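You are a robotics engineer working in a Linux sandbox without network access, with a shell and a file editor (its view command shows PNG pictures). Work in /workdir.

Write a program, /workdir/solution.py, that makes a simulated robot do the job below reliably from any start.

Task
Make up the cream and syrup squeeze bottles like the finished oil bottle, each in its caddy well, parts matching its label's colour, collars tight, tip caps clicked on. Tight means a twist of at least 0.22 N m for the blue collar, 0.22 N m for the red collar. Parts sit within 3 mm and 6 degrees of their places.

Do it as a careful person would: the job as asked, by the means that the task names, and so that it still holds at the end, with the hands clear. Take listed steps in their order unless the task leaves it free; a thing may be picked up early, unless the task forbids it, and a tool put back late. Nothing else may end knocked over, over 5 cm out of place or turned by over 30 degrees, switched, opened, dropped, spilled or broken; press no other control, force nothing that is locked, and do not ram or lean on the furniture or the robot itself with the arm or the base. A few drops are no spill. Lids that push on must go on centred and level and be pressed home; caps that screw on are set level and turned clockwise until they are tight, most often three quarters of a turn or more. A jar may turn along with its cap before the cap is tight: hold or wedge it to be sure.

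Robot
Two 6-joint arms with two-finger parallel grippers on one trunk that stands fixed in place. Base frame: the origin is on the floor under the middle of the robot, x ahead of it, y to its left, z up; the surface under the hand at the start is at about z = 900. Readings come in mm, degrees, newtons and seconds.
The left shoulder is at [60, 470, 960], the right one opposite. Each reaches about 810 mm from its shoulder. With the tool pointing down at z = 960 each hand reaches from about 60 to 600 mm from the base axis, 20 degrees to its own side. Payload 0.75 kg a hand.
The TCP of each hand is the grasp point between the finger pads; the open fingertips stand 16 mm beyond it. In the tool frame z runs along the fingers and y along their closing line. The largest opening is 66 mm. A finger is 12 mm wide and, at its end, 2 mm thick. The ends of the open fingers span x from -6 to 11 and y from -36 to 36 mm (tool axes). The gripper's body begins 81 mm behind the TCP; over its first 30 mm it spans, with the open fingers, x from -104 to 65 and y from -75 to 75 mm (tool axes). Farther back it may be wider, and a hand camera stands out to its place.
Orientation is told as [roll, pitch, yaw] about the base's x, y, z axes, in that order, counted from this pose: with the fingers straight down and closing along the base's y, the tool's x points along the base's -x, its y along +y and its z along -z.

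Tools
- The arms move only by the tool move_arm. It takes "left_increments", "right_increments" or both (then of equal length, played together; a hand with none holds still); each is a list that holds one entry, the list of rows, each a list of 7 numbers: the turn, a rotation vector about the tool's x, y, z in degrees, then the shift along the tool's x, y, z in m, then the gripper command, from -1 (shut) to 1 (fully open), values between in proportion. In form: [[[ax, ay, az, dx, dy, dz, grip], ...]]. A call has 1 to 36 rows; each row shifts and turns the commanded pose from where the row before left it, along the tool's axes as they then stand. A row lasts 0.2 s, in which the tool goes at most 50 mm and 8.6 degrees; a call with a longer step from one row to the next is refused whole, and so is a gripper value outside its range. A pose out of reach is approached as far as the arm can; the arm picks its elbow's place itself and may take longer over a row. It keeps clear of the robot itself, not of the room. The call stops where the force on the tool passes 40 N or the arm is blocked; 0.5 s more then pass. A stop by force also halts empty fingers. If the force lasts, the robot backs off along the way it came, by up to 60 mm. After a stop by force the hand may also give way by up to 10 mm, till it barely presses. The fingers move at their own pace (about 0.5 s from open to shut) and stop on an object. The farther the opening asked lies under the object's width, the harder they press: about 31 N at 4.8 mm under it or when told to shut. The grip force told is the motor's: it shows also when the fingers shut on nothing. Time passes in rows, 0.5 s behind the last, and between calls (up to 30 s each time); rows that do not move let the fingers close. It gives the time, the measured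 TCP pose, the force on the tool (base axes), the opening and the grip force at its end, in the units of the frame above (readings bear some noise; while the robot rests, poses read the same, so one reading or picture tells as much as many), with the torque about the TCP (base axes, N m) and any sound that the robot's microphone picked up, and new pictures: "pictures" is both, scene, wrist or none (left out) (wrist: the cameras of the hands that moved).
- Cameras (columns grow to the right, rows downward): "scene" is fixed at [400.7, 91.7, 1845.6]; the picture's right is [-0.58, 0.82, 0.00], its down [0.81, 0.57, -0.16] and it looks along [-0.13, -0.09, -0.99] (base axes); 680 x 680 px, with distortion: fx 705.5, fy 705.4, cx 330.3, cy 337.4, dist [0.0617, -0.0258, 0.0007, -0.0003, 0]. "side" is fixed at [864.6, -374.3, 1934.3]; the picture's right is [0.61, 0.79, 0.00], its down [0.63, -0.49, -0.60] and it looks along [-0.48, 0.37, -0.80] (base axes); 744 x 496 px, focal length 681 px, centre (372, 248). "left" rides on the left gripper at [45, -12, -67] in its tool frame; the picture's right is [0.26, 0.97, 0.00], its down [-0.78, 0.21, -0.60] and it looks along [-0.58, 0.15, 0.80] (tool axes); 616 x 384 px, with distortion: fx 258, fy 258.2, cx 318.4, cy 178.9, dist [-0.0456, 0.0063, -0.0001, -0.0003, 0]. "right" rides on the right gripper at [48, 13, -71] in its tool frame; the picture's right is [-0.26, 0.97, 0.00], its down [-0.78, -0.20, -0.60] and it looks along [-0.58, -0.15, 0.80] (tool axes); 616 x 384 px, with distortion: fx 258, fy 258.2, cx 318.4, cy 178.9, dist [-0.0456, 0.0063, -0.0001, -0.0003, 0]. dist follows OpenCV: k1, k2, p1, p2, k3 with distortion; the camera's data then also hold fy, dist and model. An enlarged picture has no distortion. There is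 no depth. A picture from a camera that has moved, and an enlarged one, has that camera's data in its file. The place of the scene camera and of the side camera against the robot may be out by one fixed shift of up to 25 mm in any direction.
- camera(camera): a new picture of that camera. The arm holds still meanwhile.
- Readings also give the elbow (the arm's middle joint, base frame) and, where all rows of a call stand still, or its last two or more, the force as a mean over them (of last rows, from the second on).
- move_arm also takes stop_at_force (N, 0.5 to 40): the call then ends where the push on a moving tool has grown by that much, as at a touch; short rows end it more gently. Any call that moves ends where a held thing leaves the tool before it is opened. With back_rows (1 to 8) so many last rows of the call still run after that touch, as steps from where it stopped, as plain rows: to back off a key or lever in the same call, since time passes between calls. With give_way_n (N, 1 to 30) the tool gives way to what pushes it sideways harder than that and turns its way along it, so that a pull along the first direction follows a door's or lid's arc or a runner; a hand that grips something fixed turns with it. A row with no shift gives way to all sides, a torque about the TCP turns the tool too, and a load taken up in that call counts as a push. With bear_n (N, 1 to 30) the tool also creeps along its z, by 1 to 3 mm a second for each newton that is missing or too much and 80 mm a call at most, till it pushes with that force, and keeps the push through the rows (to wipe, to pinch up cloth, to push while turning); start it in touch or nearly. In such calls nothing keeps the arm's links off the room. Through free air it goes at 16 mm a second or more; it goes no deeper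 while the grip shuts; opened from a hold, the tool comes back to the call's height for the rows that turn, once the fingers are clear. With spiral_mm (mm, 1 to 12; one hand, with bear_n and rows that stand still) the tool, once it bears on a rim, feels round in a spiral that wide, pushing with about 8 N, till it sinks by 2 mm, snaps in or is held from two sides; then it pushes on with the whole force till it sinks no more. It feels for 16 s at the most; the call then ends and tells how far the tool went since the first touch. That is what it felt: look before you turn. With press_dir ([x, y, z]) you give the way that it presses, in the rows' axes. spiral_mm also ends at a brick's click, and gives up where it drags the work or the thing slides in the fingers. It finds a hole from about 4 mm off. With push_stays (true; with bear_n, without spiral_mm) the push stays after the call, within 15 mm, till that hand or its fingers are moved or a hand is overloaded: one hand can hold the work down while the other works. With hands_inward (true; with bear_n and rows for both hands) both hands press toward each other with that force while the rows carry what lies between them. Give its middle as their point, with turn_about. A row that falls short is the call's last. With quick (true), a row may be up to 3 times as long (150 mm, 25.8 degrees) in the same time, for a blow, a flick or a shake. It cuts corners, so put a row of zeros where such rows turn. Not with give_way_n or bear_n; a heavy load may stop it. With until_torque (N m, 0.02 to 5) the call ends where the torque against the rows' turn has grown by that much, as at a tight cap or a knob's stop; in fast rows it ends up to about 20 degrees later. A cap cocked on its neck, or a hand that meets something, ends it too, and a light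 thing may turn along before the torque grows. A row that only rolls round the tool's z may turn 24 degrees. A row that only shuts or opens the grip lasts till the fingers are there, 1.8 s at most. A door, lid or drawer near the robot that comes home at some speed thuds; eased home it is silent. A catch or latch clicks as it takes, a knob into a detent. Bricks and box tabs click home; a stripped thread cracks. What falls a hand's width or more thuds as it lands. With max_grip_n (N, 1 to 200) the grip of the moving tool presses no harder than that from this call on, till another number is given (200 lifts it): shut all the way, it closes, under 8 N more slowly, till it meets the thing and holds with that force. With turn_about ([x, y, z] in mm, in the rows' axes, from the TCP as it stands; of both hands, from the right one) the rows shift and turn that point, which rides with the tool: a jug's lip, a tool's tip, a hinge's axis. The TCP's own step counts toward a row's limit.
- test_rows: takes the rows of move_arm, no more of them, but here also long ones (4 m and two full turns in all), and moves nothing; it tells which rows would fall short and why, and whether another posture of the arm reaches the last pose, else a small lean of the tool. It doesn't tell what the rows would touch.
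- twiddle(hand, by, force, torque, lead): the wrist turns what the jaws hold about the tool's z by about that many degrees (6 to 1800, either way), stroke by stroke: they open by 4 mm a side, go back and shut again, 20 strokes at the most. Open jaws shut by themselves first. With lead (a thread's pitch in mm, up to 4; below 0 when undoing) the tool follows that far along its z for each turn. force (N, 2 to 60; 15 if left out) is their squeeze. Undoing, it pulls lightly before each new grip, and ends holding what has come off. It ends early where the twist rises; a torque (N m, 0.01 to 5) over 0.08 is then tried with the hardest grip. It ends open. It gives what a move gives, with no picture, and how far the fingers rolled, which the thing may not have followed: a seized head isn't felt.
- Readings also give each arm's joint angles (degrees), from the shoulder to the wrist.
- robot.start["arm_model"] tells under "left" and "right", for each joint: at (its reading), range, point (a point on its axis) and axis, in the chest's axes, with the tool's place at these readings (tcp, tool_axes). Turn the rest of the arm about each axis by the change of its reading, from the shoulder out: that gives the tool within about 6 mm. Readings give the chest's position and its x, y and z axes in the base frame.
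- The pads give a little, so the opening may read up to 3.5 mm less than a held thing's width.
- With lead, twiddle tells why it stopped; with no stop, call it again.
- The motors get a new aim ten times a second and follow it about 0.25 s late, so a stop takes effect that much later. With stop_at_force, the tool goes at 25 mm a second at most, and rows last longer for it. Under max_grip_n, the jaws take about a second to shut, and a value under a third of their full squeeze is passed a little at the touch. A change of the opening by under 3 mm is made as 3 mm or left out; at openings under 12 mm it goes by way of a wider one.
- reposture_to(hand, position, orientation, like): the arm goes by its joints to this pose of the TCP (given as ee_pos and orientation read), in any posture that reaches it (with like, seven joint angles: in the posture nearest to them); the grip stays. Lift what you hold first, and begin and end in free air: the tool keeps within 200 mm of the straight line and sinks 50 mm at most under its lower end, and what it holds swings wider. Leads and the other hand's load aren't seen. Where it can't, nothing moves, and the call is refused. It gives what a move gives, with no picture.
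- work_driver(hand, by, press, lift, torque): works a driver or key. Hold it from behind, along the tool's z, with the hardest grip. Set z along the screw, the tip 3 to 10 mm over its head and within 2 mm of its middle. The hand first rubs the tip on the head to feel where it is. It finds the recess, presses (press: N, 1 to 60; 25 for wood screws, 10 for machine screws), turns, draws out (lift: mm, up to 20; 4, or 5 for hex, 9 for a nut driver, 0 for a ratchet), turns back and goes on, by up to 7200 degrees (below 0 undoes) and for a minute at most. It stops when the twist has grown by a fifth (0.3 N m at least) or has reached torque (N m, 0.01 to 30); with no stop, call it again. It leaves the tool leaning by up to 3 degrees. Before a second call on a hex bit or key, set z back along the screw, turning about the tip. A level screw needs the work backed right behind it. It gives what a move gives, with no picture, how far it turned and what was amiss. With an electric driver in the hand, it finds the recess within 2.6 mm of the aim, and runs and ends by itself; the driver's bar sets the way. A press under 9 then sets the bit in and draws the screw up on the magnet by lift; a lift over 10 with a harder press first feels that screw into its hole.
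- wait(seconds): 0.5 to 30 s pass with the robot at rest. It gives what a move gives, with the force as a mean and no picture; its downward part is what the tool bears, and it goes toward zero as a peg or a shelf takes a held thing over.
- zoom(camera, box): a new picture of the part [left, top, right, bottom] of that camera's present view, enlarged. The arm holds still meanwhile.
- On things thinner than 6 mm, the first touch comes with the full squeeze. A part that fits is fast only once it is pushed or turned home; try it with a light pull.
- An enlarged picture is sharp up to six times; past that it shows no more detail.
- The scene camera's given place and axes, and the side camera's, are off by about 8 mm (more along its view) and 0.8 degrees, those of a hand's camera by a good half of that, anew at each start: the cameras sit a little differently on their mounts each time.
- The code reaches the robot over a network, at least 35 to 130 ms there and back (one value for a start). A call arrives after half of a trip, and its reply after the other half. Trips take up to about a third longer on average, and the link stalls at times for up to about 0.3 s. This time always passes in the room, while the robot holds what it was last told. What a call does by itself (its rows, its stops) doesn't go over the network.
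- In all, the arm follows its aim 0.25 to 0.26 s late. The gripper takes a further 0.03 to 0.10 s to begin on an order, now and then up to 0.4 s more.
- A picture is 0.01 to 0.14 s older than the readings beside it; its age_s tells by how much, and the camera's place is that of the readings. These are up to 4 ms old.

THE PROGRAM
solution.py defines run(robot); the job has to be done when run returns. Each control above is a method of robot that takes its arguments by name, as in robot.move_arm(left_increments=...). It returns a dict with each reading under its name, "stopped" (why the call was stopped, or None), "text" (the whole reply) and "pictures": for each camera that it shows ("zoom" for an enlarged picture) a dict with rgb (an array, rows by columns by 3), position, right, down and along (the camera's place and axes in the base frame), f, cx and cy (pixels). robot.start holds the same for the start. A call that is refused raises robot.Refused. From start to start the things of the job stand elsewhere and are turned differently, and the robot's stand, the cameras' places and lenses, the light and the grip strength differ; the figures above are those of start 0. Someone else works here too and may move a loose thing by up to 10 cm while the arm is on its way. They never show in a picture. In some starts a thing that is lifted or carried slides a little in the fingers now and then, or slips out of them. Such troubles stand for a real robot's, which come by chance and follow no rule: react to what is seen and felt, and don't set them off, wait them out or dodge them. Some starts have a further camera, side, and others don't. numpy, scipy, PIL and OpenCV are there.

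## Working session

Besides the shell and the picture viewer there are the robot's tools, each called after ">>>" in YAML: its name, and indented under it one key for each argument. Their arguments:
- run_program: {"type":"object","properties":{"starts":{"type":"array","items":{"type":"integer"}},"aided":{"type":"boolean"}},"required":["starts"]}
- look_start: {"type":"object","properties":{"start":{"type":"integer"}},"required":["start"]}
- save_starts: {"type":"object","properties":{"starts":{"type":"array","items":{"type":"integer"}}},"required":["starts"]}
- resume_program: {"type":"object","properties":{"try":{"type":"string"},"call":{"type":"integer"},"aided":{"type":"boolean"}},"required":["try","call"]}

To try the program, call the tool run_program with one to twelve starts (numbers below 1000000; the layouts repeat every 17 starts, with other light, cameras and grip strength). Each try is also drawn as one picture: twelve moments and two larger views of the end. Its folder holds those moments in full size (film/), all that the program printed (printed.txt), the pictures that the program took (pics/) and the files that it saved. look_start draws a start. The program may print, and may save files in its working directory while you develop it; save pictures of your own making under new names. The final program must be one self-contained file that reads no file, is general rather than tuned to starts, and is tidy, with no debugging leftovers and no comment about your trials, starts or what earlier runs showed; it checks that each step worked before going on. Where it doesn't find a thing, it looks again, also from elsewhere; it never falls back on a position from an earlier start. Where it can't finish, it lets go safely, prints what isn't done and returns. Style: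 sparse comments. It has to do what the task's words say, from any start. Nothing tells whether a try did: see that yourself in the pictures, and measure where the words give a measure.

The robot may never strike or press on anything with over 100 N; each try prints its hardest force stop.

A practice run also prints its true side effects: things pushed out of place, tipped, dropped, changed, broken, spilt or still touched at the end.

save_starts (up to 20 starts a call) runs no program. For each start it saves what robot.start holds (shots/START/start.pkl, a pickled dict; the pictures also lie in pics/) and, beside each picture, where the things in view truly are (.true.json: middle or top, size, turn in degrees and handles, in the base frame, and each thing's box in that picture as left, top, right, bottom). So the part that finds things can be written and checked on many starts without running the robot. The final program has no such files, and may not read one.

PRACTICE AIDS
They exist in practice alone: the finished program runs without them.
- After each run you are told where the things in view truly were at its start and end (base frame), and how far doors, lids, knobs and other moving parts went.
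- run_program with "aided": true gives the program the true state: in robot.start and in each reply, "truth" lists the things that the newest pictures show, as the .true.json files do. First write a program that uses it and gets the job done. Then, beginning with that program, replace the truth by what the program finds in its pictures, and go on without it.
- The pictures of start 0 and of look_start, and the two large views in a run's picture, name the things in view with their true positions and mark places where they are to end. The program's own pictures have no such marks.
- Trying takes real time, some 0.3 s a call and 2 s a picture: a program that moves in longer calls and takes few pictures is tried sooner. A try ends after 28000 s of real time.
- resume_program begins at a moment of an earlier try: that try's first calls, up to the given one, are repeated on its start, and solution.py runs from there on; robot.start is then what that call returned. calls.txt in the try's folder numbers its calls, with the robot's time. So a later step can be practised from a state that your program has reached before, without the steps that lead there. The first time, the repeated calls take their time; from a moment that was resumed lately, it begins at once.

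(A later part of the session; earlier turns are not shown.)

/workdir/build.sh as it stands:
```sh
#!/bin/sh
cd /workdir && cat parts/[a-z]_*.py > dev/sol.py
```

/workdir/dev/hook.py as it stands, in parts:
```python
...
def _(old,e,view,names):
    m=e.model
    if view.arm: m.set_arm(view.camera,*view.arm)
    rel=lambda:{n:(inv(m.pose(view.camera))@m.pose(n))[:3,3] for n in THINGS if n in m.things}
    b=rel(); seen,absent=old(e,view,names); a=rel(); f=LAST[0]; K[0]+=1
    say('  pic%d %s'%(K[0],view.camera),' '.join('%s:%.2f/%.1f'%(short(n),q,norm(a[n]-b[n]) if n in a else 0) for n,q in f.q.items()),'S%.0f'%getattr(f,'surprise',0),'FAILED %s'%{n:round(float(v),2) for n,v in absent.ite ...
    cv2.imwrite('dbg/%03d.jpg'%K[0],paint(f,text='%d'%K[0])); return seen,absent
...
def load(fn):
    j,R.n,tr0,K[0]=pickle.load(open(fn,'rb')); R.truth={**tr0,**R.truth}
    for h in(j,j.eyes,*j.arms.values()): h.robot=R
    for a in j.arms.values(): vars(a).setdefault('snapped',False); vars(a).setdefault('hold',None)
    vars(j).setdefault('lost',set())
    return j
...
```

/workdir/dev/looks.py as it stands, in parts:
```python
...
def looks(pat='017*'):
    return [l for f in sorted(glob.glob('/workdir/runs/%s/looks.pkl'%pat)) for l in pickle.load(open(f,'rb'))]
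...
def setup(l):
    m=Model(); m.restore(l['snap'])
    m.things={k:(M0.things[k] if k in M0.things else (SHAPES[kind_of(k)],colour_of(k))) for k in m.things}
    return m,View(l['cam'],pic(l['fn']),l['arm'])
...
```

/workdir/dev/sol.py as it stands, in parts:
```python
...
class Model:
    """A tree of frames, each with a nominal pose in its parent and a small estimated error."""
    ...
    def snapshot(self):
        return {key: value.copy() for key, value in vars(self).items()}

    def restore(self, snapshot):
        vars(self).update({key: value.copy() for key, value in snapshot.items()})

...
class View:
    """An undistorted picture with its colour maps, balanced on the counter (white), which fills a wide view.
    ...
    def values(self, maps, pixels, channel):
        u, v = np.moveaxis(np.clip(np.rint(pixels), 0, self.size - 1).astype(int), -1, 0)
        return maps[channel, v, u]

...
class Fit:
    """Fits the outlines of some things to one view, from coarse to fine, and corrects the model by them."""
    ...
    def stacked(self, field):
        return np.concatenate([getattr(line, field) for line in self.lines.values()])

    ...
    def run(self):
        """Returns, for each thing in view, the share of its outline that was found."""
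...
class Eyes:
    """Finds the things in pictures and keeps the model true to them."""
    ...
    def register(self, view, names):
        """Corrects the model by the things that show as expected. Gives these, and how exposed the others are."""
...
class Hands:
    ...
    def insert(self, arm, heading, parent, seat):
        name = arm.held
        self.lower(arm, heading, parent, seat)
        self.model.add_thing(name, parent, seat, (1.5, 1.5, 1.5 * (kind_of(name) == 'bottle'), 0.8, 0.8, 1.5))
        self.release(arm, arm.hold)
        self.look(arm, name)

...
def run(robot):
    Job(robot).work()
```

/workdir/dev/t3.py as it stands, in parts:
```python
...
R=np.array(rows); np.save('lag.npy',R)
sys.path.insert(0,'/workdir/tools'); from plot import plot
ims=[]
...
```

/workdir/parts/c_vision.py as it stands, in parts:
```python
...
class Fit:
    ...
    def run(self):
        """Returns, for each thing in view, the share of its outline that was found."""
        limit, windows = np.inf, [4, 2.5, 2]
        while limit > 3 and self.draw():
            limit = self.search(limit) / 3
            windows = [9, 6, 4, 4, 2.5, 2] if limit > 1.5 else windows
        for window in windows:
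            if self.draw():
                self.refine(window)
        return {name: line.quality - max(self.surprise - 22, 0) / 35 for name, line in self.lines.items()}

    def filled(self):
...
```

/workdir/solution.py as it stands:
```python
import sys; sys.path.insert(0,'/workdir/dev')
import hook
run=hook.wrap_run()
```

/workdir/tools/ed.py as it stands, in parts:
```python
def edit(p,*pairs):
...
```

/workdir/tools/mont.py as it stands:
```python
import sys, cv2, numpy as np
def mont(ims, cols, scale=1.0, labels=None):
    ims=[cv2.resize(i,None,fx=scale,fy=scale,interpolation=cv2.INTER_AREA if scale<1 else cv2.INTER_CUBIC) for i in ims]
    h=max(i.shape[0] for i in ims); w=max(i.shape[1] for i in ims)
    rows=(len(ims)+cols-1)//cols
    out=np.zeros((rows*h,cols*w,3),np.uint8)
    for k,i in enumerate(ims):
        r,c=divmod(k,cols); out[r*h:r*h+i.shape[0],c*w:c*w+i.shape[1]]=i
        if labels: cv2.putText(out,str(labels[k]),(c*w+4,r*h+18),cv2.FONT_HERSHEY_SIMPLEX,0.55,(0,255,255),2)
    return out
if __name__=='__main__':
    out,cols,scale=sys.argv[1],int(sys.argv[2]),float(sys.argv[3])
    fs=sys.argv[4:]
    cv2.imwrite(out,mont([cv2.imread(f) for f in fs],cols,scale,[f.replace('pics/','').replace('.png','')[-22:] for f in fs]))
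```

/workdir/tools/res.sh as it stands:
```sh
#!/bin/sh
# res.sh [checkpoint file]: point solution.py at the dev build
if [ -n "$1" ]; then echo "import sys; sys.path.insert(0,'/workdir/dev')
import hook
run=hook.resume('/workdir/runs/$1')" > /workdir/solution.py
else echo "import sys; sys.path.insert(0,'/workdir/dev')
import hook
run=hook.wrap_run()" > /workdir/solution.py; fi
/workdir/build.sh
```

View /workdir/view/m.png

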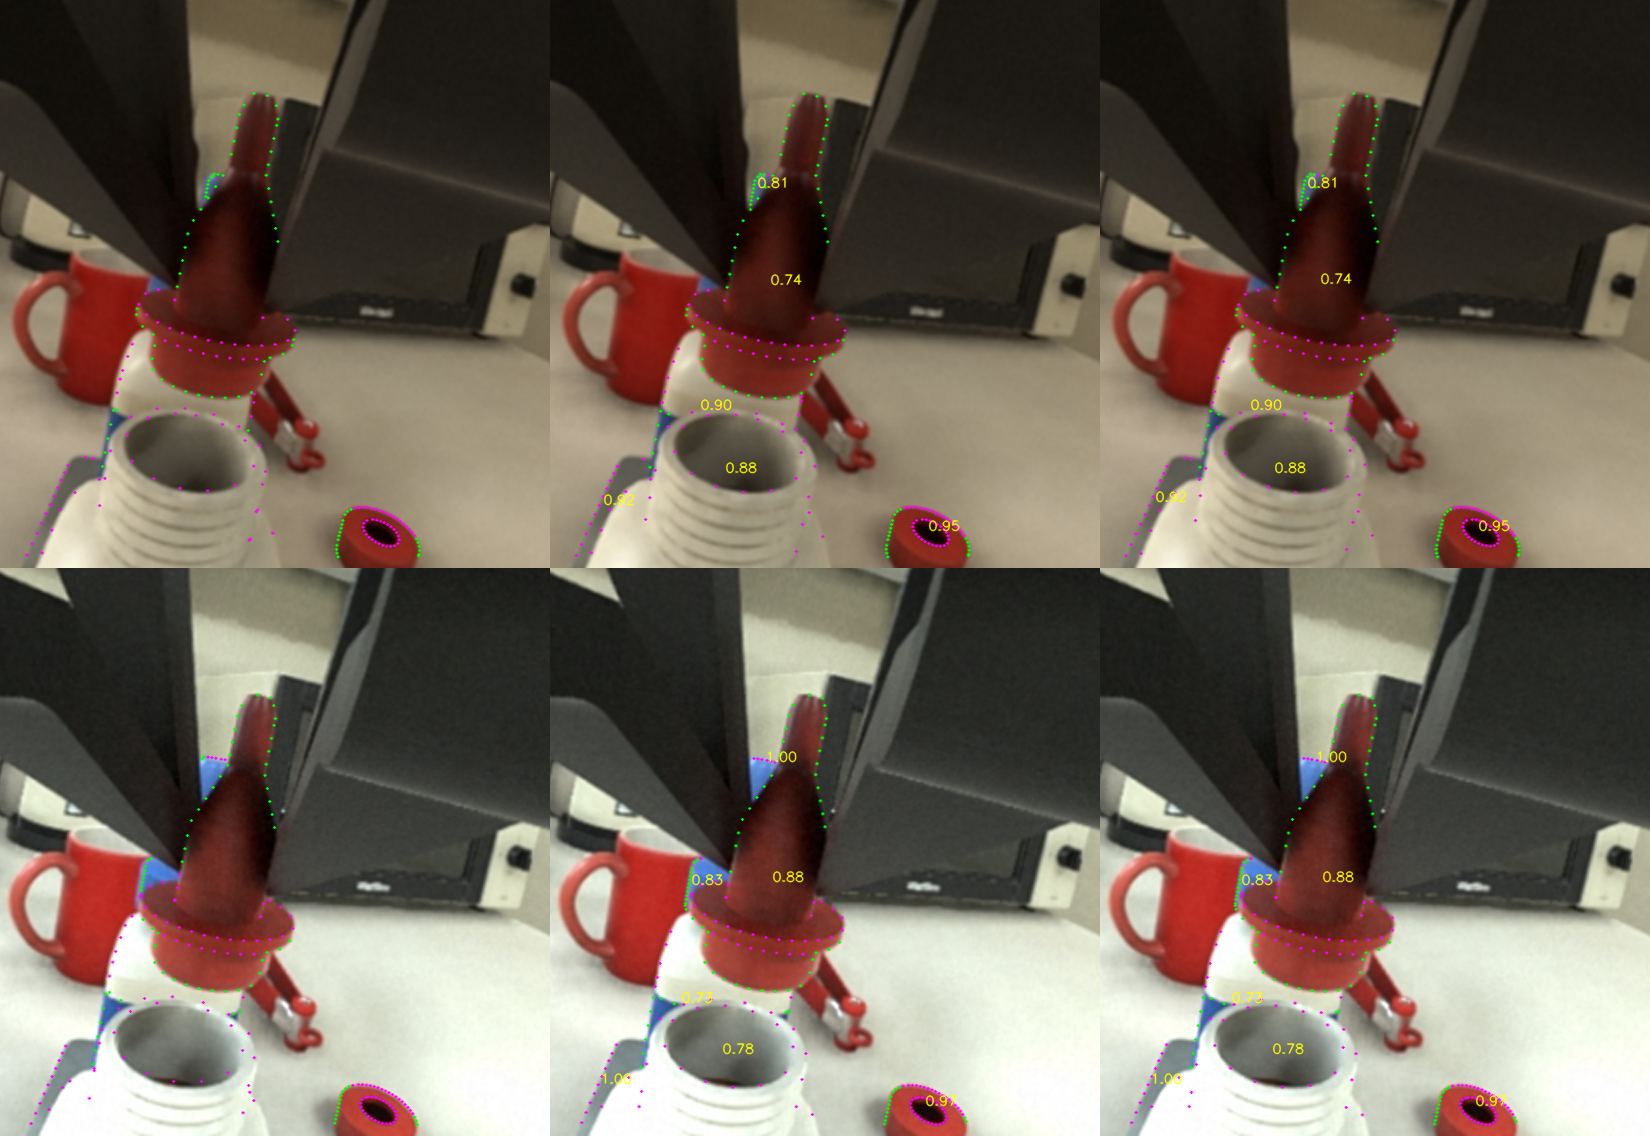

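```bash
cd /workdir/dev; cat > t25.py <<'E'
from dbg import *
def solve(self, offsets, weights, tolerance):
    model = self.model
    rows = np.einsum('ni,nij->nj', self.stacked('normals'), self.stacked('motion'))
    wanted = offsets + rows @ (model.x - self.prior)
    misses = offsets
    for _ in range(4):
        weighted = rows.T * (weights / (1 + (misses / tolerance) ** 2) ** 2)
        self.covariance = np.linalg.solve(np.eye(len(model.x)) + model.P @ (weighted @ rows), model.P)
        change = self.covariance @ (weighted @ wanted)
        misses = wanted - rows @ change
    model.x, self.surprise = self.prior + change, change @ weighted @ misses
    self.pulls=dict(zip(self.lines,map(np.sum,np.split(change@weighted*misses,np.cumsum([len(l.points) for l in self.lines.values()])))))
Fit.solve=solve
for fn in ('c346','c312'):
    snap,cam,pic,arm,names,n=pickle.load(open('/workdir/view/%s.pkl'%fn,'rb'))
    m=Model(); v=View(cam,pic,arm); m.restore(snap); f=Fit(m,v,names); q=f.run()
    print({n:(round(float(f.pulls[n]),1),len(f.lines[n].points),round(float(f.lines[n].share),2)) for n in q},round(f.surprise,1))
    z=(m.x-f.prior)/np.sqrt(np.diag(m.P)+1e-12); print({n:z[s].round(1) for n,s in m.slot.items() if abs(z[s]).max()>2})
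    for drop in q:
        m.restore(snap); f=Fit(m,v,[n for n in names if n!=drop]); f.run(); print('   without',drop,round(f.surprise,1))
E
python3 t25.py
```

```text
{'caddy': (-3.8, 12, 0.06), 'red collar': (-0.5, 62, 0.68), 'red nozzle': (0.0, 76, 0.69), 'blue bottle': (23.7, 15, 0.14), 'red bottle': (-0.8, 32, 0.25), 'blue cap': (7.1, 11, 0.25)} 25.6
{}
   without caddy 23.1
   without red collar 27.1
   without red nozzle 26.6
   without blue bottle 14.7
   without red bottle 21.9
   without blue cap 21.9
{'caddy': (-0.3, 10, 0.05), 'blue collar': (27.4, 15, 0.14), 'red collar': (0.6, 56, 0.61), 'red nozzle': (0.0, 77, 0.7), 'blue bottle': (-1.5, 16, 0.15), 'red bottle': (7.5, 27, 0.21), 'blue cap': (1.1, 6, 0.14)} 34.9
{'left tool': array([-0.2, -0.3,  2.5, -1.4, -0.5, -0. ]), 'blue bottle': array([-2.1,  1.3,  0.5,  0.3,  0.7, -1.8])}
   without caddy 31.6
   without blue collar 17.2
   without red collar 37.9
   without red nozzle 34.0
   without blue bottle 31.6
   without red bottle 26.8
   without blue cap 34.3
```

```bash
cd /workdir; python3 - <<'E'
import sys; sys.path.insert(0,'/workdir/tools'); from ed import edit
edit('c_vision.py',
("""        model.x, self.surprise = self.prior + change, change @ weighted @ misses
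""","""        model.x, pulls = self.prior + change, change @ weighted * misses
        for line in self.lines.values():
            line.pull, pulls = pulls[:len(line.points)].sum(), pulls[len(line.points):]
"""),
('''        """Returns, for each thing in view, the share of its outline that was found."""
''','''        """Returns, for each thing in view, the share of its outline that was found.

        Where the model is pulled unduly far from its prior, the things that pull it count for less.
        """
'''),
("""        return {name: line.quality - max(self.surprise - 22, 0) / 35 for name, line in self.lines.items()}
""","""        pulls = np.array([line.pull for line in self.lines.values()])
        penalty = max(pulls.sum() - 22, 0) / 35 / pulls.max(initial=1)
        return {name: line.quality - penalty * max(line.pull, 0) for name, line in self.lines.items()}
"""))
edit('/workdir/dev/hook.py',("getattr(f,'surprise',0)","sum(l.pull for l in f.lines.values())"))
E
./build.sh; cd dev; cat > t29.py <<'E'
from looks import *
from types import SimpleNamespace as NS
new=Fit.run; S=[0]
def old(f):
    q=new(f); s=sum(l.pull for l in f.lines.values()); S[0]=max(S[0],s)
    return {n:l.quality-max(s-22,0)/35 for n,l in f.lines.items()}
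if sys.argv[1]=='0':
  for fn in ('c346','c312'):
    snap,cam,p,arm,names,n=pickle.load(open('/workdir/view/%s.pkl'%fn,'rb')); m=Model(); m.restore(snap)
    print(fn,Eyes.register(NS(model=m),View(cam,p,arm),names),flush=True)
L=looks('01[79]*')[int(sys.argv[1])::2]; n=0
for l in L:
    m,v=setup(l); snap=m.snapshot(); S[0]=0; Fit.run=old; a=Eyes.register(NS(model=m),v,l['names'])
    if S[0]>22:
        n+=1; m.restore(snap); Fit.run=new; b=Eyes.register(NS(model=m),v,l['names'])
        f=lambda d:{k:round(float(x),2) for k,x in d.items()}
        if set(a[1])!=set(b[1]): print(l['d'][-12:],l['n'],'S%.0f'%S[0],l['held'],'old',f(a[1]),'new',f(b[1]),flush=True)
print(len(L),n)
E
(timeout 560 python3 t29.py 0 > a.out 2>&1 & timeout 560 python3 t29.py 1 > b.out 2>&1; wait); cat a.out b.out | cut -c1-330
```

```text
c346 ({'blue bottle', 'caddy', 'blue cap', 'red nozzle', 'red bottle', 'red collar'}, {})
c312 ({'blue bottle', 'caddy', 'blue cap', 'red nozzle', 'red bottle', 'red collar'}, {'blue collar': np.float64(0.14285714285714285)})
017_start208 39 S30 [] old {'green oil': 0.13, 'caddy': 0.48, 'red cap': 0.71} new {'green oil': 0.13, 'caddy': 0.48}
017_start208 110 S41 ['blue collar'] old {'blue collar': 0.99, 'blue nozzle': 0.35, 'red nozzle': 0.73} new {'blue nozzle': 0.35}
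017_start208 317 S71 ['blue cap'] old {'red collar': 0.08, 'blue collar': 0.5, 'blue nozzle': 0.24, 'red nozzle': 0.72, 'blue cap': 0.81} new {'blue collar': 0.51, 'red collar': 0.08}
017_start208 458 S33 ['red collar'] old {'caddy': 0.19, 'green oil': 0.11, 'blue collar': 0.33, 'red collar': 0.99, 'red nozzle': 0.26, 'red bottle': 0.4} new {'red bottle': 0.4}
017_start214 372 S31 [] old {'green oil': 0.09} new {'green oil': 0.09, 'blue cap': 0.9}
017_start215 352 S23 ['blue nozzle'] old {} new {'caddy': 0.1}
019_start232 739 S56 [] old {'red nozzle': 0.16, 'red cap': 1.0} new {'red nozzle': 0.16}
019_start232 747 S58 ['red cap'] old {'green oil': 0.41, 'red collar': 0.79, 'blue nozzle': 0.14, 'red nozzle': 0.28, 'blue cap': 1.0, 'red cap': 0.86} new {'red nozzle': 0.28}
019_start232 773 S52 [] old {'green oil': 0.39, 'red nozzle': 0.15} new {'red nozzle': 0.15}
019_start232 787 S42 [] old {'caddy': 0.06, 'green oil': 0.64, 'blue collar': 0.4, 'red collar': 0.78, 'blue nozzle': 0.06, 'red nozzle': 0.17, 'red bottle': 0.47, 'blue cap': 0.56, 'red cap': 1.0} new {'red cap': 1.0}
017_start214 367 S29 ['red bottle'] old {'blue collar': 0.37, 'blue cap': 0.89} new {}
019_start232 722 S56 ['red cap'] old {'green oil': 0.34, 'red nozzle': 0.24} new {'red collar': 0.34}
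019_start232 784 S35 [] old {'green oil': 0.31, 'red nozzle': 0.06, 'red cap': 1.0} new {'red nozzle': 0.06}
```

```bash
cd /workdir; tools/res.sh; mkdir -p bak/v8; cp parts/* bak/v8/
```

```text
(no output)
```

>>> run_program:
  starts: [348,349,350,351,352,353,358,360,361,362,363,380]
  aided: true

```text
start 348: the program ran to its end; ended at 885 s after 519 calls; force stops 0; side effects: none; picture: runs/028_start348/film.png
truly, at the start (base frame, mm): stone caddy middle [445.0, 30.0, 918.0], turned -90.0 degrees; cream squeeze bottle middle [330.0, 44.0, 962.0], turned -127.0 degrees; blue nozzle middle [488.0, 205.0, 925.0], turned -10.0 degrees; syrup squeeze bottle middle [475.0, -134.0, 962.0], turned 134.0 degrees; red nozzle middle [398.0, 169.0, 925.0], turned -4.0 degrees; blue collar middle [340.0, 124.0, 908.0], turned 79.0 degrees; blue tip cap middle [304.0, 231.0, 909.0], turned 101.0 degrees; red collar middle [334.0, -80.0, 908.0], turned 46.0 degrees; red tip cap middle [400.0, -155.0, 909.0], turned 146.0 degrees; finished oil bottle middle [465.0, 292.0, 985.0], turned -96.0 degrees; mug middle [660.0, 90.0, 947.0], turned 110.0 degrees; top baking cabinet drawer middle [477.0, -220.0, 779.0], slid to 0.0 (shut 0.0, open 475.0); steel vanilla cup middle [615.0, 432.0, 953.0], turned -90.0 degrees
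truly, at the end (base frame, mm): stone caddy middle [446.0, 30.0, 918.0], turned -91.0 degrees; cream squeeze bottle middle [446.0, 79.0, 970.0], turned 179.0 degrees; blue nozzle middle [446.0, 79.0, 1048.0], turned -112.0 degrees; syrup squeeze bottle middle [445.0, -18.0, 970.0], turned -180.0 degrees; red nozzle middle [445.0, -17.0, 1048.0], turned -40.0 degrees; blue collar middle [446.0, 79.0, 1029.0], turned 46.0 degrees; blue tip cap middle [446.0, 79.0, 1069.0], turned 100.0 degrees; red collar middle [445.0, -18.0, 1029.0], turned 53.0 degrees; red tip cap middle [445.0, -17.0, 1069.0], turned 129.0 degrees; finished oil bottle middle [465.0, 292.0, 985.0], turned -96.0 degrees; steel vanilla cup middle [615.0, 432.0, 953.0], turned -90.0 degrees
truly, parts that move: top baking cabinet drawer slides from 0 (shut) to 475 (open) mm: 0 at the start, 0 to 0 on the way, 0 at the end; toaster oven temperature dial turns from 0 (shut) to 270 (open) degrees: 0 at the start, 0 to 0 on the way, 0 at the end; toaster oven door turns from 0 (shut) to 88 (open) degrees: -0 at the start, -0 to -0 on the way, -0 at the end; toaster oven timer dial turns from 0 (shut) to 270 (open) degrees: 0 at the start, 0 to 0 on the way, 0 at the end; dial turns from 0 (shut) to 355 (open) degrees: 0 at the start, 0 to 0 on the way, 0 at the end; right crockery cupboard door turns from 0 (shut) to 108 (open) degrees: 0 at the start, 0 to 0 on the way, 0 at the end; second baking cabinet drawer slides from 0 (shut) to 475 (open) mm: 0 at the start, 0 to 0 on the way, 0 at the end
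Both bottles are made up.
[519 885s] end real 1267s cpu 147s pics 121

start 349: the program ran to its end; ended at 851 s after 516 calls; force stops 0; side effects: none; picture: runs/028_start349/film.png
truly, at the start (base frame, mm): stone caddy middle [470.0, 37.0, 918.0], turned -95.0 degrees; cream squeeze bottle middle [378.0, 201.0, 962.0], turned 129.0 degrees; blue nozzle middle [380.0, 7.0, 925.0], turned 93.0 degrees; syrup squeeze bottle middle [345.0, -56.0, 962.0], turned -53.0 degrees; red nozzle middle [308.0, 259.0, 925.0], turned 1.0 degrees; blue collar middle [519.0, 229.0, 908.0], turned 9.0 degrees; blue tip cap middle [379.0, 124.0, 909.0], turned -117.0 degrees; red collar middle [313.0, 94.0, 908.0], turned -148.0 degrees; red tip cap middle [458.0, -171.0, 909.0], turned 109.0 degrees; finished oil bottle middle [465.0, 342.0, 985.0], turned -96.0 degrees; top baking cabinet drawer middle [477.0, -170.0, 779.0], slid to 0.0 (shut 0.0, open 475.0); mug middle [660.0, 140.0, 947.0], turned 110.0 degrees
truly, at the end (base frame, mm): stone caddy middle [470.0, 37.0, 918.0], turned -95.0 degrees; cream squeeze bottle middle [473.0, 85.0, 970.0], turned 177.0 degrees; blue nozzle middle [474.0, 85.0, 1048.0], turned 106.0 degrees; syrup squeeze bottle middle [466.0, -11.0, 970.0], turned -4.0 degrees; red nozzle middle [466.0, -11.0, 1048.0], turned 28.0 degrees; blue collar middle [473.0, 85.0, 1029.0], turned -53.0 degrees; blue tip cap middle [474.0, 85.0, 1069.0], turned -89.0 degrees; red collar middle [466.0, -11.0, 1029.0], turned -164.0 degrees; red tip cap middle [466.0, -11.0, 1069.0], turned 145.0 degrees; finished oil bottle middle [465.0, 342.0, 985.0], turned -96.0 degrees; steel vanilla cup middle [615.0, 482.0, 953.0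], turned -90.0 degrees
truly, parts that move: top baking cabinet drawer slides from 0 (shut) to 475 (open) mm: 0 at the start, 0 to 0 on the way, 0 at the end; toaster oven temperature dial turns from 0 (shut) to 270 (open) degrees: 0 at the start, 0 to 0 on the way, 0 at the end; toaster oven timer dial turns from 0 (shut) to 270 (open) degrees: 0 at the start, 0 to 0 on the way, 0 at the end; toaster oven door turns from 0 (shut) to 88 (open) degrees: -0 at the start, -0 to -0 on the way, -0 at the end; dial turns from 0 (shut) to 355 (open) degrees: 0 at the start, 0 to 0 on the way, 0 at the end
Both bottles are made up.
[516 851s] end real 1220s cpu 150s pics 121

start 350: the program ran to its end; ended at 931 s after 547 calls; force stops 0; side effects: none; picture: runs/028_start350/film.png
truly, at the start (base frame, mm): stone caddy middle [445.0, 30.0, 918.0], turned -90.0 degrees; cream squeeze bottle middle [518.0, -103.0, 962.0], turned 1.0 degrees; blue nozzle middle [521.0, -210.0, 925.0], turned 130.0 degrees; syrup squeeze bottle middle [347.0, -128.0, 962.0], turned -103.0 degrees; red nozzle middle [451.0, -126.0, 925.0], turned 155.0 degrees; blue collar middle [529.0, 97.0, 908.0], turned -69.0 degrees; blue tip cap middle [438.0, 170.0, 909.0], turned -75.0 degrees; red collar middle [284.0, -17.0, 908.0], turned 106.0 degrees; red tip cap middle [350.0, -25.0, 909.0], turned -18.0 degrees; finished oil bottle middle [465.0, 292.0, 985.0], turned -96.0 degrees; top baking cabinet drawer middle [477.0, -220.0, 779.0], slid to 0.0 (shut 0.0, open 475.0); mug middle [660.0, 90.0, 947.0], turned 110.0 degrees
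truly, at the end (base frame, mm): stone caddy middle [445.0, 30.0, 918.0], turned -90.0 degrees; cream squeeze bottle middle [445.0, 78.0, 970.0], turned -1.0 degrees; blue nozzle middle [446.0, 77.0, 1048.0], turned 139.0 degrees; syrup squeeze bottle middle [445.0, -18.0, 970.0], turned -89.0 degrees; red nozzle middle [444.0, -19.0, 1048.0], turned 163.0 degrees; blue collar middle [445.0, 78.0, 1029.0], turned -138.0 degrees; blue tip cap middle [446.0, 77.0, 1069.0], turned -94.0 degrees; red collar middle [445.0, -18.0, 1029.0], turned 66.0 degrees; red tip cap middle [444.0, -19.0, 1069.0], turned -17.0 degrees; finished oil bottle middle [465.0, 292.0, 985.0], turned -96.0 degrees; steel vanilla cup middle [615.0, 432.0, 953.0], turned -90.0 degrees; cinnamon stick middle [603.0, 587.0, 942.0], turned -148.0 degrees
truly, parts that move: top baking cabinet drawer slides from 0 (shut) to 475 (open) mm: 0 at the start, 0 to 0 on the way, 0 at the end; toaster oven temperature dial turns from 0 (shut) to 270 (open) degrees: 0 at the start, 0 to 0 on the way, 0 at the end; toaster oven door turns from 0 (shut) to 88 (open) degrees: -0 at the start, -0 to -0 on the way, -0 at the end; toaster oven timer dial turns from 0 (shut) to 270 (open) degrees: 0 at the start, 0 to 0 on the way, 0 at the end; dial turns from 0 (shut) to 355 (open) degrees: 0 at the start, 0 to 0 on the way, 0 at the end
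Both bottles are made up.
[547 931s] end real 1343s cpu 163s pics 128

start 351: the program ran to its end; ended at 873 s after 541 calls; force stops 0; side effects: none; picture: runs/028_start351/film.png
truly, at the start (base frame, mm): stone caddy middle [511.0, -60.0, 918.0], turned 73.0 degrees; cream squeeze bottle middle [570.0, 107.0, 962.0], turned -17.0 degrees; blue nozzle middle [479.0, -288.0, 925.0], turned 80.0 degrees; syrup squeeze bottle middle [428.0, -210.0, 962.0], turned -90.0 degrees; red nozzle middle [371.0, -151.0, 925.0], turned 97.0 degrees; blue collar middle [385.0, 134.0, 908.0], turned 142.0 degrees; blue tip cap middle [392.0, -9.0, 909.0], turned -69.0 degrees; red collar middle [393.0, -319.0, 908.0], turned -149.0 degrees; red tip cap middle [541.0, -210.0, 909.0], turned 121.0 degrees; finished oil bottle middle [515.0, 192.0, 985.0], turned -96.0 degrees; top baking cabinet drawer middle [527.0, -320.0, 779.0], slid to 0.0 (shut 0.0, open 475.0)
truly, at the end (base frame, mm): stone caddy middle [512.0, -60.0, 918.0], turned 73.0 degrees; cream squeeze bottle middle [497.0, -106.0, 970.0], turned -16.0 degrees; blue nozzle middle [498.0, -106.0, 1048.0], turned 97.0 degrees; syrup squeeze bottle middle [525.0, -14.0, 970.0], turned -16.0 degrees; red nozzle middle [525.0, -14.0, 1048.0], turned 122.0 degrees; blue collar middle [497.0, -106.0, 1029.0], turned 108.0 degrees; blue tip cap middle [498.0, -106.0, 1069.0], turned -82.0 degrees; red collar middle [525.0, -14.0, 1029.0], turned -117.0 degrees; red tip cap middle [525.0, -14.0, 1069.0], turned 160.0 degrees; finished oil bottle middle [515.0, 192.0, 985.0], turned -96.0 degrees
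truly, parts that move: top baking cabinet drawer slides from 0 (shut) to 475 (open) mm: 0 at the start, 0 to 0 on the way, 0 at the end; toaster oven door turns from 0 (shut) to 88 (open) degrees: -0 at the start, -0 to -0 on the way, -0 at the end; dial turns from 0 (shut) to 355 (open) degrees: 0 at the start, 0 to 0 on the way, 0 at the end; right crockery cupboard door turns from 0 (shut) to 108 (open) degrees: 0 at the start, 0 to 0 on the way, 0 at the end
Both bottles are made up.
[541 873s] end real 1278s cpu 158s pics 129

start 352: the program ran to its end; ended at 918 s after 548 calls; force stops 0; side effects: none; picture: runs/028_start352/film.png
truly, at the start (base frame, mm): stone caddy middle [422.0, -1.0, 918.0], turned 172.0 degrees; cream squeeze bottle middle [517.0, 103.0, 962.0], turned -84.0 degrees; blue nozzle middle [337.0, 204.0, 925.0], turned 115.0 degrees; syrup squeeze bottle middle [421.0, -217.0, 962.0], turned -176.0 degrees; red nozzle middle [295.0, -176.0, 925.0], turned -57.0 degrees; blue collar middle [361.0, 136.0, 908.0], turned -66.0 degrees; blue tip cap middle [414.0, 97.0, 909.0], turned 113.0 degrees; red collar middle [454.0, -140.0, 908.0], turned 141.0 degrees; red tip cap middle [317.0, -262.0, 909.0], turned 8.0 degrees; finished oil bottle middle [465.0, 242.0, 985.0], turned -96.0 degrees; top baking cabinet drawer middle [477.0, -270.0, 779.0], slid to 0.0 (shut 0.0, open 475.0); mug middle [660.0, 40.0, 947.0], turned 110.0 degrees
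truly, at the end (base frame, mm): stone caddy middle [422.0, -1.0, 918.0], turned 172.0 degrees; cream squeeze bottle middle [470.0, -8.0, 970.0], turned -97.0 degrees; blue nozzle middle [470.0, -8.0, 1048.0], turned 112.0 degrees; syrup squeeze bottle middle [374.0, 6.0, 970.0], turned -98.0 degrees; red nozzle middle [374.0, 6.0, 1048.0], turned -48.0 degrees; blue collar middle [470.0, -8.0, 1029.0], turned -55.0 degrees; blue tip cap middle [470.0, -8.0, 1069.0], turned 85.0 degrees; red collar middle [374.0, 6.0, 1029.0], turned 133.0 degrees; red tip cap middle [374.0, 6.0, 1069.0], turned 51.0 degrees; finished oil bottle middle [465.0, 242.0, 985.0], turned -96.0 degrees
truly, parts that move: top baking cabinet drawer slides from 0 (shut) to 475 (open) mm: 0 at the start, 0 to 0 on the way, 0 at the end; toaster oven door turns from 0 (shut) to 88 (open) degrees: -0 at the start, -0 to -0 on the way, -0 at the end; toaster oven temperature dial turns from 0 (shut) to 270 (open) degrees: 0 at the start, 0 to 0 on the way, 0 at the end; toaster oven timer dial turns from 0 (shut) to 270 (open) degrees: 0 at the start, 0 to 0 on the way, 0 at the end; dial turns from 0 (shut) to 355 (open) degrees: 0 at the start, 0 to 0 on the way, 0 at the end; second baking cabinet drawer slides from 0 (shut) to 475 (open) mm: 0 at the start, 0 to 0 on the way, 0 at the end
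Both bottles are made up.
[548 918s] end real 1279s cpu 141s pics 125

start 353: the program ran to its end; ended at 800 s after 494 calls; force stops 0; side effects: none; picture: runs/028_start353/film.png
truly, at the start (base frame, mm): stone caddy middle [370.0, 168.0, 918.0], turned -9.0 degrees; cream squeeze bottle middle [413.0, 315.0, 962.0], turned 48.0 degrees; blue nozzle middle [462.0, 8.0, 925.0], turned -83.0 degrees; syrup squeeze bottle middle [306.0, -184.0, 962.0], turned 5.0 degrees; red nozzle middle [404.0, -149.0, 925.0], turned -20.0 degrees; blue collar middle [359.0, -4.0, 908.0], turned 85.0 degrees; blue tip cap middle [526.0, 229.0, 909.0], turned -45.0 degrees; red collar middle [362.0, 67.0, 908.0], turned -106.0 degrees; red tip cap middle [316.0, -115.0, 909.0], turned -20.0 degrees; finished oil bottle middle [465.0, 392.0, 985.0], turned -96.0 degrees; top baking cabinet drawer middle [477.0, -120.0, 779.0], slid to 0.0 (shut 0.0, open 475.0); mug middle [660.0, 190.0, 947.0], turned 110.0 degrees; tongs middle [686.0, 79.0, 915.0], turned 0.0 degrees
truly, at the end (base frame, mm): stone caddy middle [370.0, 168.0, 918.0], turned -9.0 degrees; cream squeeze bottle middle [323.0, 176.0, 970.0], turned -9.0 degrees; blue nozzle middle [323.0, 176.0, 1048.0], turned -60.0 degrees; syrup squeeze bottle middle [417.0, 161.0, 970.0], turned 81.0 degrees; red nozzle middle [417.0, 160.0, 1048.0], turned 18.0 degrees; blue collar middle [323.0, 176.0, 1029.0], turned 84.0 degrees; blue tip cap middle [323.0, 176.0, 1069.0], turned -51.0 degrees; red collar middle [417.0, 161.0, 1029.0], turned -165.0 degrees; red tip cap middle [417.0, 160.0, 1070.0], turned 5.0 degrees; finished oil bottle middle [465.0, 392.0, 985.0], turned -96.0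 degrees; steel vanilla cup middle [615.0, 532.0, 953.0], turned -90.0 degrees
truly, parts that move: top baking cabinet drawer slides from 0 (shut) to 475 (open) mm: 0 at the start, 0 to 0 on the way, 0 at the end; toaster oven temperature dial turns from 0 (shut) to 270 (open) degrees: 0 at the start, 0 to 0 on the way, 0 at the end; toaster oven timer dial turns from 0 (shut) to 270 (open) degrees: 0 at the start, 0 to 0 on the way, 0 at the end; toaster oven door turns from 0 (shut) to 88 (open) degrees: -0 at the start, -0 to -0 on the way, -0 at the end; dial turns from 0 (shut) to 355 (open) degrees: 0 at the start, 0 to 0 on the way, 0 at the end
Both bottles are made up.
[494 800s] end real 1132s cpu 133s pics 119

start 358: the program ran to its end; ended at 882 s after 555 calls; force stops 0; side effects: none; picture: runs/028_start358/film.png
truly, at the start (base frame, mm): stone caddy middle [486.0, 63.0, 918.0], turned -88.0 degrees; cream squeeze bottle middle [334.0, 375.0, 962.0], turned -115.0 degrees; blue nozzle middle [392.0, 139.0, 925.0], turned -38.0 degrees; syrup squeeze bottle middle [421.0, -116.0, 962.0], turned -10.0 degrees; red nozzle middle [510.0, -150.0, 925.0], turned -40.0 degrees; blue collar middle [345.0, 23.0, 908.0], turned 171.0 degrees; blue tip cap middle [378.0, 95.0, 909.0], turned 178.0 degrees; red collar middle [297.0, -67.0, 908.0], turned -130.0 degrees; red tip cap middle [421.0, -184.0, 909.0], turned 105.0 degrees; finished oil bottle middle [465.0, 342.0, 985.0], turned -96.0 degrees; top baking cabinet drawer middle [477.0, -170.0, 779.0], slid to 0.0 (shut 0.0, open 475.0); mug middle [660.0, 140.0, 947.0], turned 110.0 degrees
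truly, at the end (base frame, mm): stone caddy middle [486.0, 63.0, 918.0], turned -88.0 degrees; cream squeeze bottle middle [484.0, 112.0, 970.0], turned -178.0 degrees; blue nozzle middle [484.0, 112.0, 1048.0], turned -42.0 degrees; syrup squeeze bottle middle [488.0, 16.0, 970.0], turned 4.0 degrees; red nozzle middle [488.0, 15.0, 1048.0], turned -40.0 degrees; blue collar middle [484.0, 112.0, 1029.0], turned 173.0 degrees; blue tip cap middle [484.0, 112.0, 1069.0], turned 172.0 degrees; red collar middle [488.0, 16.0, 1029.0], turned -93.0 degrees; red tip cap middle [487.0, 15.0, 1070.0], turned 89.0 degrees; finished oil bottle middle [465.0, 342.0, 985.0], turned -96.0 degrees; steel vanilla cup middle [615.0, 482.0, 953.0], turned -90.0 degrees
truly, parts that move: top baking cabinet drawer slides from 0 (shut) to 475 (open) mm: 0 at the start, 0 to 0 on the way, 0 at the end; toaster oven temperature dial turns from 0 (shut) to 270 (open) degrees: 0 at the start, 0 to 0 on the way, 0 at the end; toaster oven door turns from 0 (shut) to 88 (open) degrees: -0 at the start, -0 to -0 on the way, -0 at the end; dial turns from 0 (shut) to 355 (open) degrees: 0 at the start, 0 to 0 on the way, 0 at the end; toaster oven timer dial turns from 0 (shut) to 270 (open) degrees: 0 at the start, 0 to 0 on the way, 0 at the end
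Trouble: the way to the red cap has changed.
Trouble: the blue cap did not click.
Both bottles are made up.
[555 882s] end real 1286s cpu 159s pics 133

start 360: the program ran to its end; ended at 865 s after 554 calls; force stops 0; side effects: none; picture: runs/028_start360/film.png
truly, at the start (base frame, mm): stone caddy middle [508.0, -29.0, 918.0], turned -79.0 degrees; cream squeeze bottle middle [349.0, 113.0, 962.0], turned 77.0 degrees; blue nozzle middle [351.0, 10.0, 925.0], turned -125.0 degrees; syrup squeeze bottle middle [385.0, -162.0, 962.0], turned 38.0 degrees; red nozzle middle [453.0, -235.0, 925.0], turned -82.0 degrees; blue collar middle [379.0, 199.0, 908.0], turned 52.0 degrees; blue tip cap middle [406.0, 50.0, 909.0], turned 78.0 degrees; red collar middle [395.0, -366.0, 908.0], turned -121.0 degrees; red tip cap middle [410.0, -66.0, 909.0], turned 117.0 degrees; finished oil bottle middle [515.0, 192.0, 985.0], turned -96.0 degrees; top baking cabinet drawer middle [527.0, -320.0, 779.0], slid to 0.0 (shut 0.0, open 475.0)
truly, at the end (base frame, mm): stone caddy middle [508.0, -29.0, 918.0], turned -79.0 degrees; cream squeeze bottle middle [499.0, 18.0, 970.0], turned 12.0 degrees; blue nozzle middle [499.0, 18.0, 1048.0], turned -144.0 degrees; syrup squeeze bottle middle [517.0, -77.0, 970.0], turned 12.0 degrees; red nozzle middle [517.0, -77.0, 1048.0], turned -106.0 degrees; blue collar middle [499.0, 18.0, 1029.0], turned 56.0 degrees; blue tip cap middle [499.0, 18.0, 1069.0], turned 60.0 degrees; red collar middle [517.0, -77.0, 1029.0], turned -75.0 degrees; red tip cap middle [517.0, -77.0, 1069.0], turned 132.0 degrees; finished oil bottle middle [515.0, 192.0, 985.0], turned -96.0 degrees
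truly, parts that move: top baking cabinet drawer slides from 0 (shut) to 475 (open) mm: 0 at the start, 0 to 0 on the way, 0 at the end; toaster oven door turns from 0 (shut) to 88 (open) degrees: -0 at the start, -0 to -0 on the way, -0 at the end; second baking cabinet drawer slides from 0 (shut) to 475 (open) mm: 0 at the start, 0 to 0 on the way, 0 at the end; dial turns from 0 (shut) to 355 (open) degrees: 0 at the start, 0 to 0 on the way, 0 at the end
Trouble: the fingers did not close on the red collar.
Both bottles are made up.
[554 865s] end real 1299s cpu 142s pics 128

start 361: the program ran to its end; ended at 893 s after 528 calls; force stops 0; side effects: none; picture: runs/028_start361/film.png
truly, at the start (base frame, mm): stone caddy middle [465.0, 70.0, 918.0], turned 104.0 degrees; cream squeeze bottle middle [429.0, 327.0, 962.0], turned 106.0 degrees; blue nozzle middle [371.0, 228.0, 925.0], turned 81.0 degrees; syrup squeeze bottle middle [364.0, -109.0, 962.0], turned 158.0 degrees; red nozzle middle [501.0, -152.0, 925.0], turned 57.0 degrees; blue collar middle [339.0, 21.0, 908.0], turned -105.0 degrees; blue tip cap middle [342.0, 274.0, 909.0], turned -61.0 degrees; red collar middle [492.0, -78.0, 908.0], turned 41.0 degrees; red tip cap middle [434.0, -102.0, 909.0], turned -160.0 degrees; finished oil bottle middle [515.0, 292.0, 985.0], turned -96.0 degrees; top baking cabinet drawer middle [527.0, -220.0, 779.0], slid to 0.0 (shut 0.0, open 475.0)
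truly, at the end (base frame, mm): stone caddy middle [465.0, 70.0, 918.0], turned 104.0 degrees; cream squeeze bottle middle [477.0, 24.0, 970.0], turned 15.0 degrees; blue nozzle middle [477.0, 24.0, 1048.0], turned 97.0 degrees; syrup squeeze bottle middle [453.0, 117.0, 970.0], turned 105.0 degrees; red nozzle middle [453.0, 117.0, 1048.0], turned 105.0 degrees; blue collar middle [477.0, 24.0, 1029.0], turned -73.0 degrees; blue tip cap middle [477.0, 24.0, 1069.0], turned -49.0 degrees; red collar middle [453.0, 117.0, 1029.0], turned 29.0 degrees; red tip cap middle [453.0, 117.0, 1069.0], turned -156.0 degrees; finished oil bottle middle [515.0, 292.0, 985.0], turned -96.0 degrees
truly, parts that move: top baking cabinet drawer slides from 0 (shut) to 475 (open) mm: 0 at the start, 0 to 0 on the way, 0 at the end; toaster oven temperature dial turns from 0 (shut) to 270 (open) degrees: 0 at the start, 0 to 0 on the way, 0 at the end; toaster oven door turns from 0 (shut) to 88 (open) degrees: -0 at the start, -0 to -0 on the way, -0 at the end; right crockery cupboard door turns from 0 (shut) to 108 (open) degrees: 0 at the start, 0 to 0 on the way, 0 at the end; dial turns from 0 (shut) to 355 (open) degrees: 0 at the start, 0 to 0 on the way, 0 at the end
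Both bottles are made up.
[528 893s] end real 1290s cpu 142s pics 128

start 362: the program ran to its end; ended at 846 s after 549 calls; force stops 0; side effects: none; picture: runs/028_start362/film.png
truly, at the start (base frame, mm): stone caddy middle [531.0, 139.0, 918.0], turned 168.0 degrees; cream squeeze bottle middle [546.0, 297.0, 962.0], turned -105.0 degrees; blue nozzle middle [407.0, 22.0, 925.0], turned -21.0 degrees; syrup squeeze bottle middle [455.0, -108.0, 962.0], turned -72.0 degrees; red nozzle middle [391.0, 296.0, 925.0], turned 176.0 degrees; blue collar middle [485.0, 382.0, 908.0], turned 25.0 degrees; blue tip cap middle [378.0, 81.0, 909.0], turned 166.0 degrees; red collar middle [568.0, -12.0, 908.0], turned 63.0 degrees; red tip cap middle [430.0, 230.0, 909.0], turned 68.0 degrees; finished oil bottle middle [565.0, 392.0, 985.0], turned -96.0 degrees
truly, at the end (base frame, mm): stone caddy middle [531.0, 139.0, 918.0], turned 168.0 degrees; cream squeeze bottle middle [578.0, 129.0, 970.0], turned -101.0 degrees; blue nozzle middle [577.0, 129.0, 1048.0], turned 17.0 degrees; syrup squeeze bottle middle [484.0, 149.0, 970.0], turned -12.0 degrees; red nozzle middle [484.0, 149.0, 1048.0], turned -158.0 degrees; blue collar middle [578.0, 129.0, 1029.0], turned 29.0 degrees; blue tip cap middle [577.0, 129.0, 1069.0], turned -151.0 degrees; red collar middle [484.0, 149.0, 1029.0], turned 41.0 degrees; red tip cap middle [484.0, 149.0, 1069.0], turned 68.0 degrees; finished oil bottle middle [565.0, 392.0, 985.0], turned -96.0 degrees
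truly, parts that move: dial turns from 0 (shut) to 355 (open) degrees: 0 at the start, 0 to 0 on the way, 0 at the end; top baking cabinet drawer slides from 0 (shut) to 475 (open) mm: 0 at the start, 0 to 0 on the way, 0 at the end; toaster oven door turns from 0 (shut) to 88 (open) degrees: -0 at the start, -0 to -0 on the way, -0 at the end; second baking cabinet drawer slides from 0 (shut) to 475 (open) mm: 0 at the start, 0 to 0 on the way, 0 at the end; right crockery cupboard door turns from 0 (shut) to 108 (open) degrees: 0 at the start, 0 to 0 on the way, 0 at the end
Both bottles are made up.
[549 846s] end real 1225s cpu 136s pics 130

start 363: the program ran to its end; ended at 905 s after 550 calls; force stops 0; side effects: none; picture: runs/028_start363/film.png
truly, at the start (base frame, mm): stone caddy middle [477.0, 99.0, 918.0], turned 162.0 degrees; cream squeeze bottle middle [387.0, 309.0, 962.0], turned -119.0 degrees; blue nozzle middle [485.0, 232.0, 925.0], turned 64.0 degrees; syrup squeeze bottle middle [467.0, -294.0, 962.0], turned -86.0 degrees; red nozzle middle [481.0, -111.0, 925.0], turned 49.0 degrees; blue collar middle [437.0, -51.0, 908.0], turned -73.0 degrees; blue tip cap middle [336.0, 187.0, 909.0], turned -101.0 degrees; red collar middle [534.0, -40.0, 908.0], turned -82.0 degrees; red tip cap middle [400.0, 207.0, 909.0], turned 57.0 degrees; finished oil bottle middle [515.0, 292.0, 985.0], turned -96.0 degrees
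truly, at the end (base frame, mm): stone caddy middle [477.0, 100.0, 918.0], turned 162.0 degrees; cream squeeze bottle middle [522.0, 85.0, 970.0], turned -107.0 degrees; blue nozzle middle [522.0, 85.0, 1048.0], turned 8.0 degrees; syrup squeeze bottle middle [432.0, 114.0, 970.0], turned -18.0 degrees; red nozzle middle [432.0, 114.0, 1048.0], turned 68.0 degrees; blue collar middle [522.0, 85.0, 1029.0], turned -70.0 degrees; blue tip cap middle [522.0, 85.0, 1069.0], turned -119.0 degrees; red collar middle [432.0, 114.0, 1029.0], turned -58.0 degrees; red tip cap middle [432.0, 114.0, 1069.0], turned 51.0 degrees; finished oil bottle middle [515.0, 292.0, 985.0], turned -96.0 degrees
truly, parts that move: top baking cabinet drawer slides from 0 (shut) to 475 (open) mm: 0 at the start, 0 to 0 on the way, 0 at the end; toaster oven temperature dial turns from 0 (shut) to 270 (open) degrees: 0 at the start, 0 to 0 on the way, 0 at the end; toaster oven door turns from 0 (shut) to 88 (open) degrees: -0 at the start, -0 to -0 on the way, -0 at the end; dial turns from 0 (shut) to 355 (open) degrees: 0 at the start, 0 to 0 on the way, 0 at the end; right crockery cupboard door turns from 0 (shut) to 108 (open) degrees: 0 at the start, 0 to 0 on the way, 0 at the end; toaster oven timer dial turns from 0 (shut) to 270 (open) degrees: 0 at the start, 0 to 0 on the way, 0 at the end; second baking cabinet drawer slides from 0 (shut) to 475 (open) mm: 0 at the start, 0 to 0 on the way, 0 at the end
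Trouble: the way to the red collar has changed.
Both bottles are made up.
[550 905s] end real 1366s cpu 150s pics 127

start 380: the program ran to its end; ended at 905 s after 529 calls; force stops 0; side effects: none; picture: runs/028_start380/film.png
truly, at the start (base frame, mm): stone caddy middle [477.0, 99.0, 918.0], turned 162.0 degrees; cream squeeze bottle middle [387.0, 309.0, 962.0], turned -119.0 degrees; blue nozzle middle [485.0, 232.0, 925.0], turned 64.0 degrees; syrup squeeze bottle middle [467.0, -294.0, 962.0], turned -86.0 degrees; red nozzle middle [481.0, -111.0, 925.0], turned 49.0 degrees; blue collar middle [437.0, -51.0, 908.0], turned -73.0 degrees; blue tip cap middle [336.0, 187.0, 909.0], turned -101.0 degrees; red collar middle [534.0, -40.0, 908.0], turned -82.0 degrees; red tip cap middle [400.0, 207.0, 909.0], turned 57.0 degrees; finished oil bottle middle [515.0, 292.0, 985.0], turned -96.0 degrees; top baking cabinet drawer middle [527.0, -220.0, 779.0], slid to 0.0 (shut 0.0, open 475.0)
truly, at the end (base frame, mm): stone caddy middle [477.0, 99.0, 918.0], turned 162.0 degrees; cream squeeze bottle middle [523.0, 85.0, 970.0], turned -107.0 degrees; blue nozzle middle [522.0, 85.0, 1048.0], turned 17.0 degrees; syrup squeeze bottle middle [432.0, 114.0, 970.0], turned -18.0 degrees; red nozzle middle [432.0, 114.0, 1048.0], turned 35.0 degrees; blue collar middle [523.0, 85.0, 1029.0], turned -70.0 degrees; blue tip cap middle [522.0, 85.0, 1069.0], turned -73.0 degrees; red collar middle [432.0, 114.0, 1029.0], turned -103.0 degrees; red tip cap middle [432.0, 114.0, 1070.0], turned 51.0 degrees; finished oil bottle middle [515.0, 292.0, 985.0], turned -96.0 degrees
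truly, parts that move: top baking cabinet drawer slides from 0 (shut) to 475 (open) mm: 0 at the start, 0 to 0 on the way, 0 at the end; toaster oven temperature dial turns from 0 (shut) to 270 (open) degrees: 0 at the start, 0 to 0 on the way, 0 at the end; toaster oven door turns from 0 (shut) to 88 (open) degrees: -0 at the start, -0 to -0 on the way, -0 at the end; dial turns from 0 (shut) to 355 (open) degrees: 0 at the start, 0 to 0 on the way, 0 at the end; right crockery cupboard door turns from 0 (shut) to 108 (open) degrees: 0 at the start, 0 to 0 on the way, 0 at the end; toaster oven timer dial turns from 0 (shut) to 270 (open) degrees: 0 at the start, 0 to 0 on the way, 0 at the end
Both bottles are made up.
[529 905s] end real 1263s cpu 143s pics 124
```

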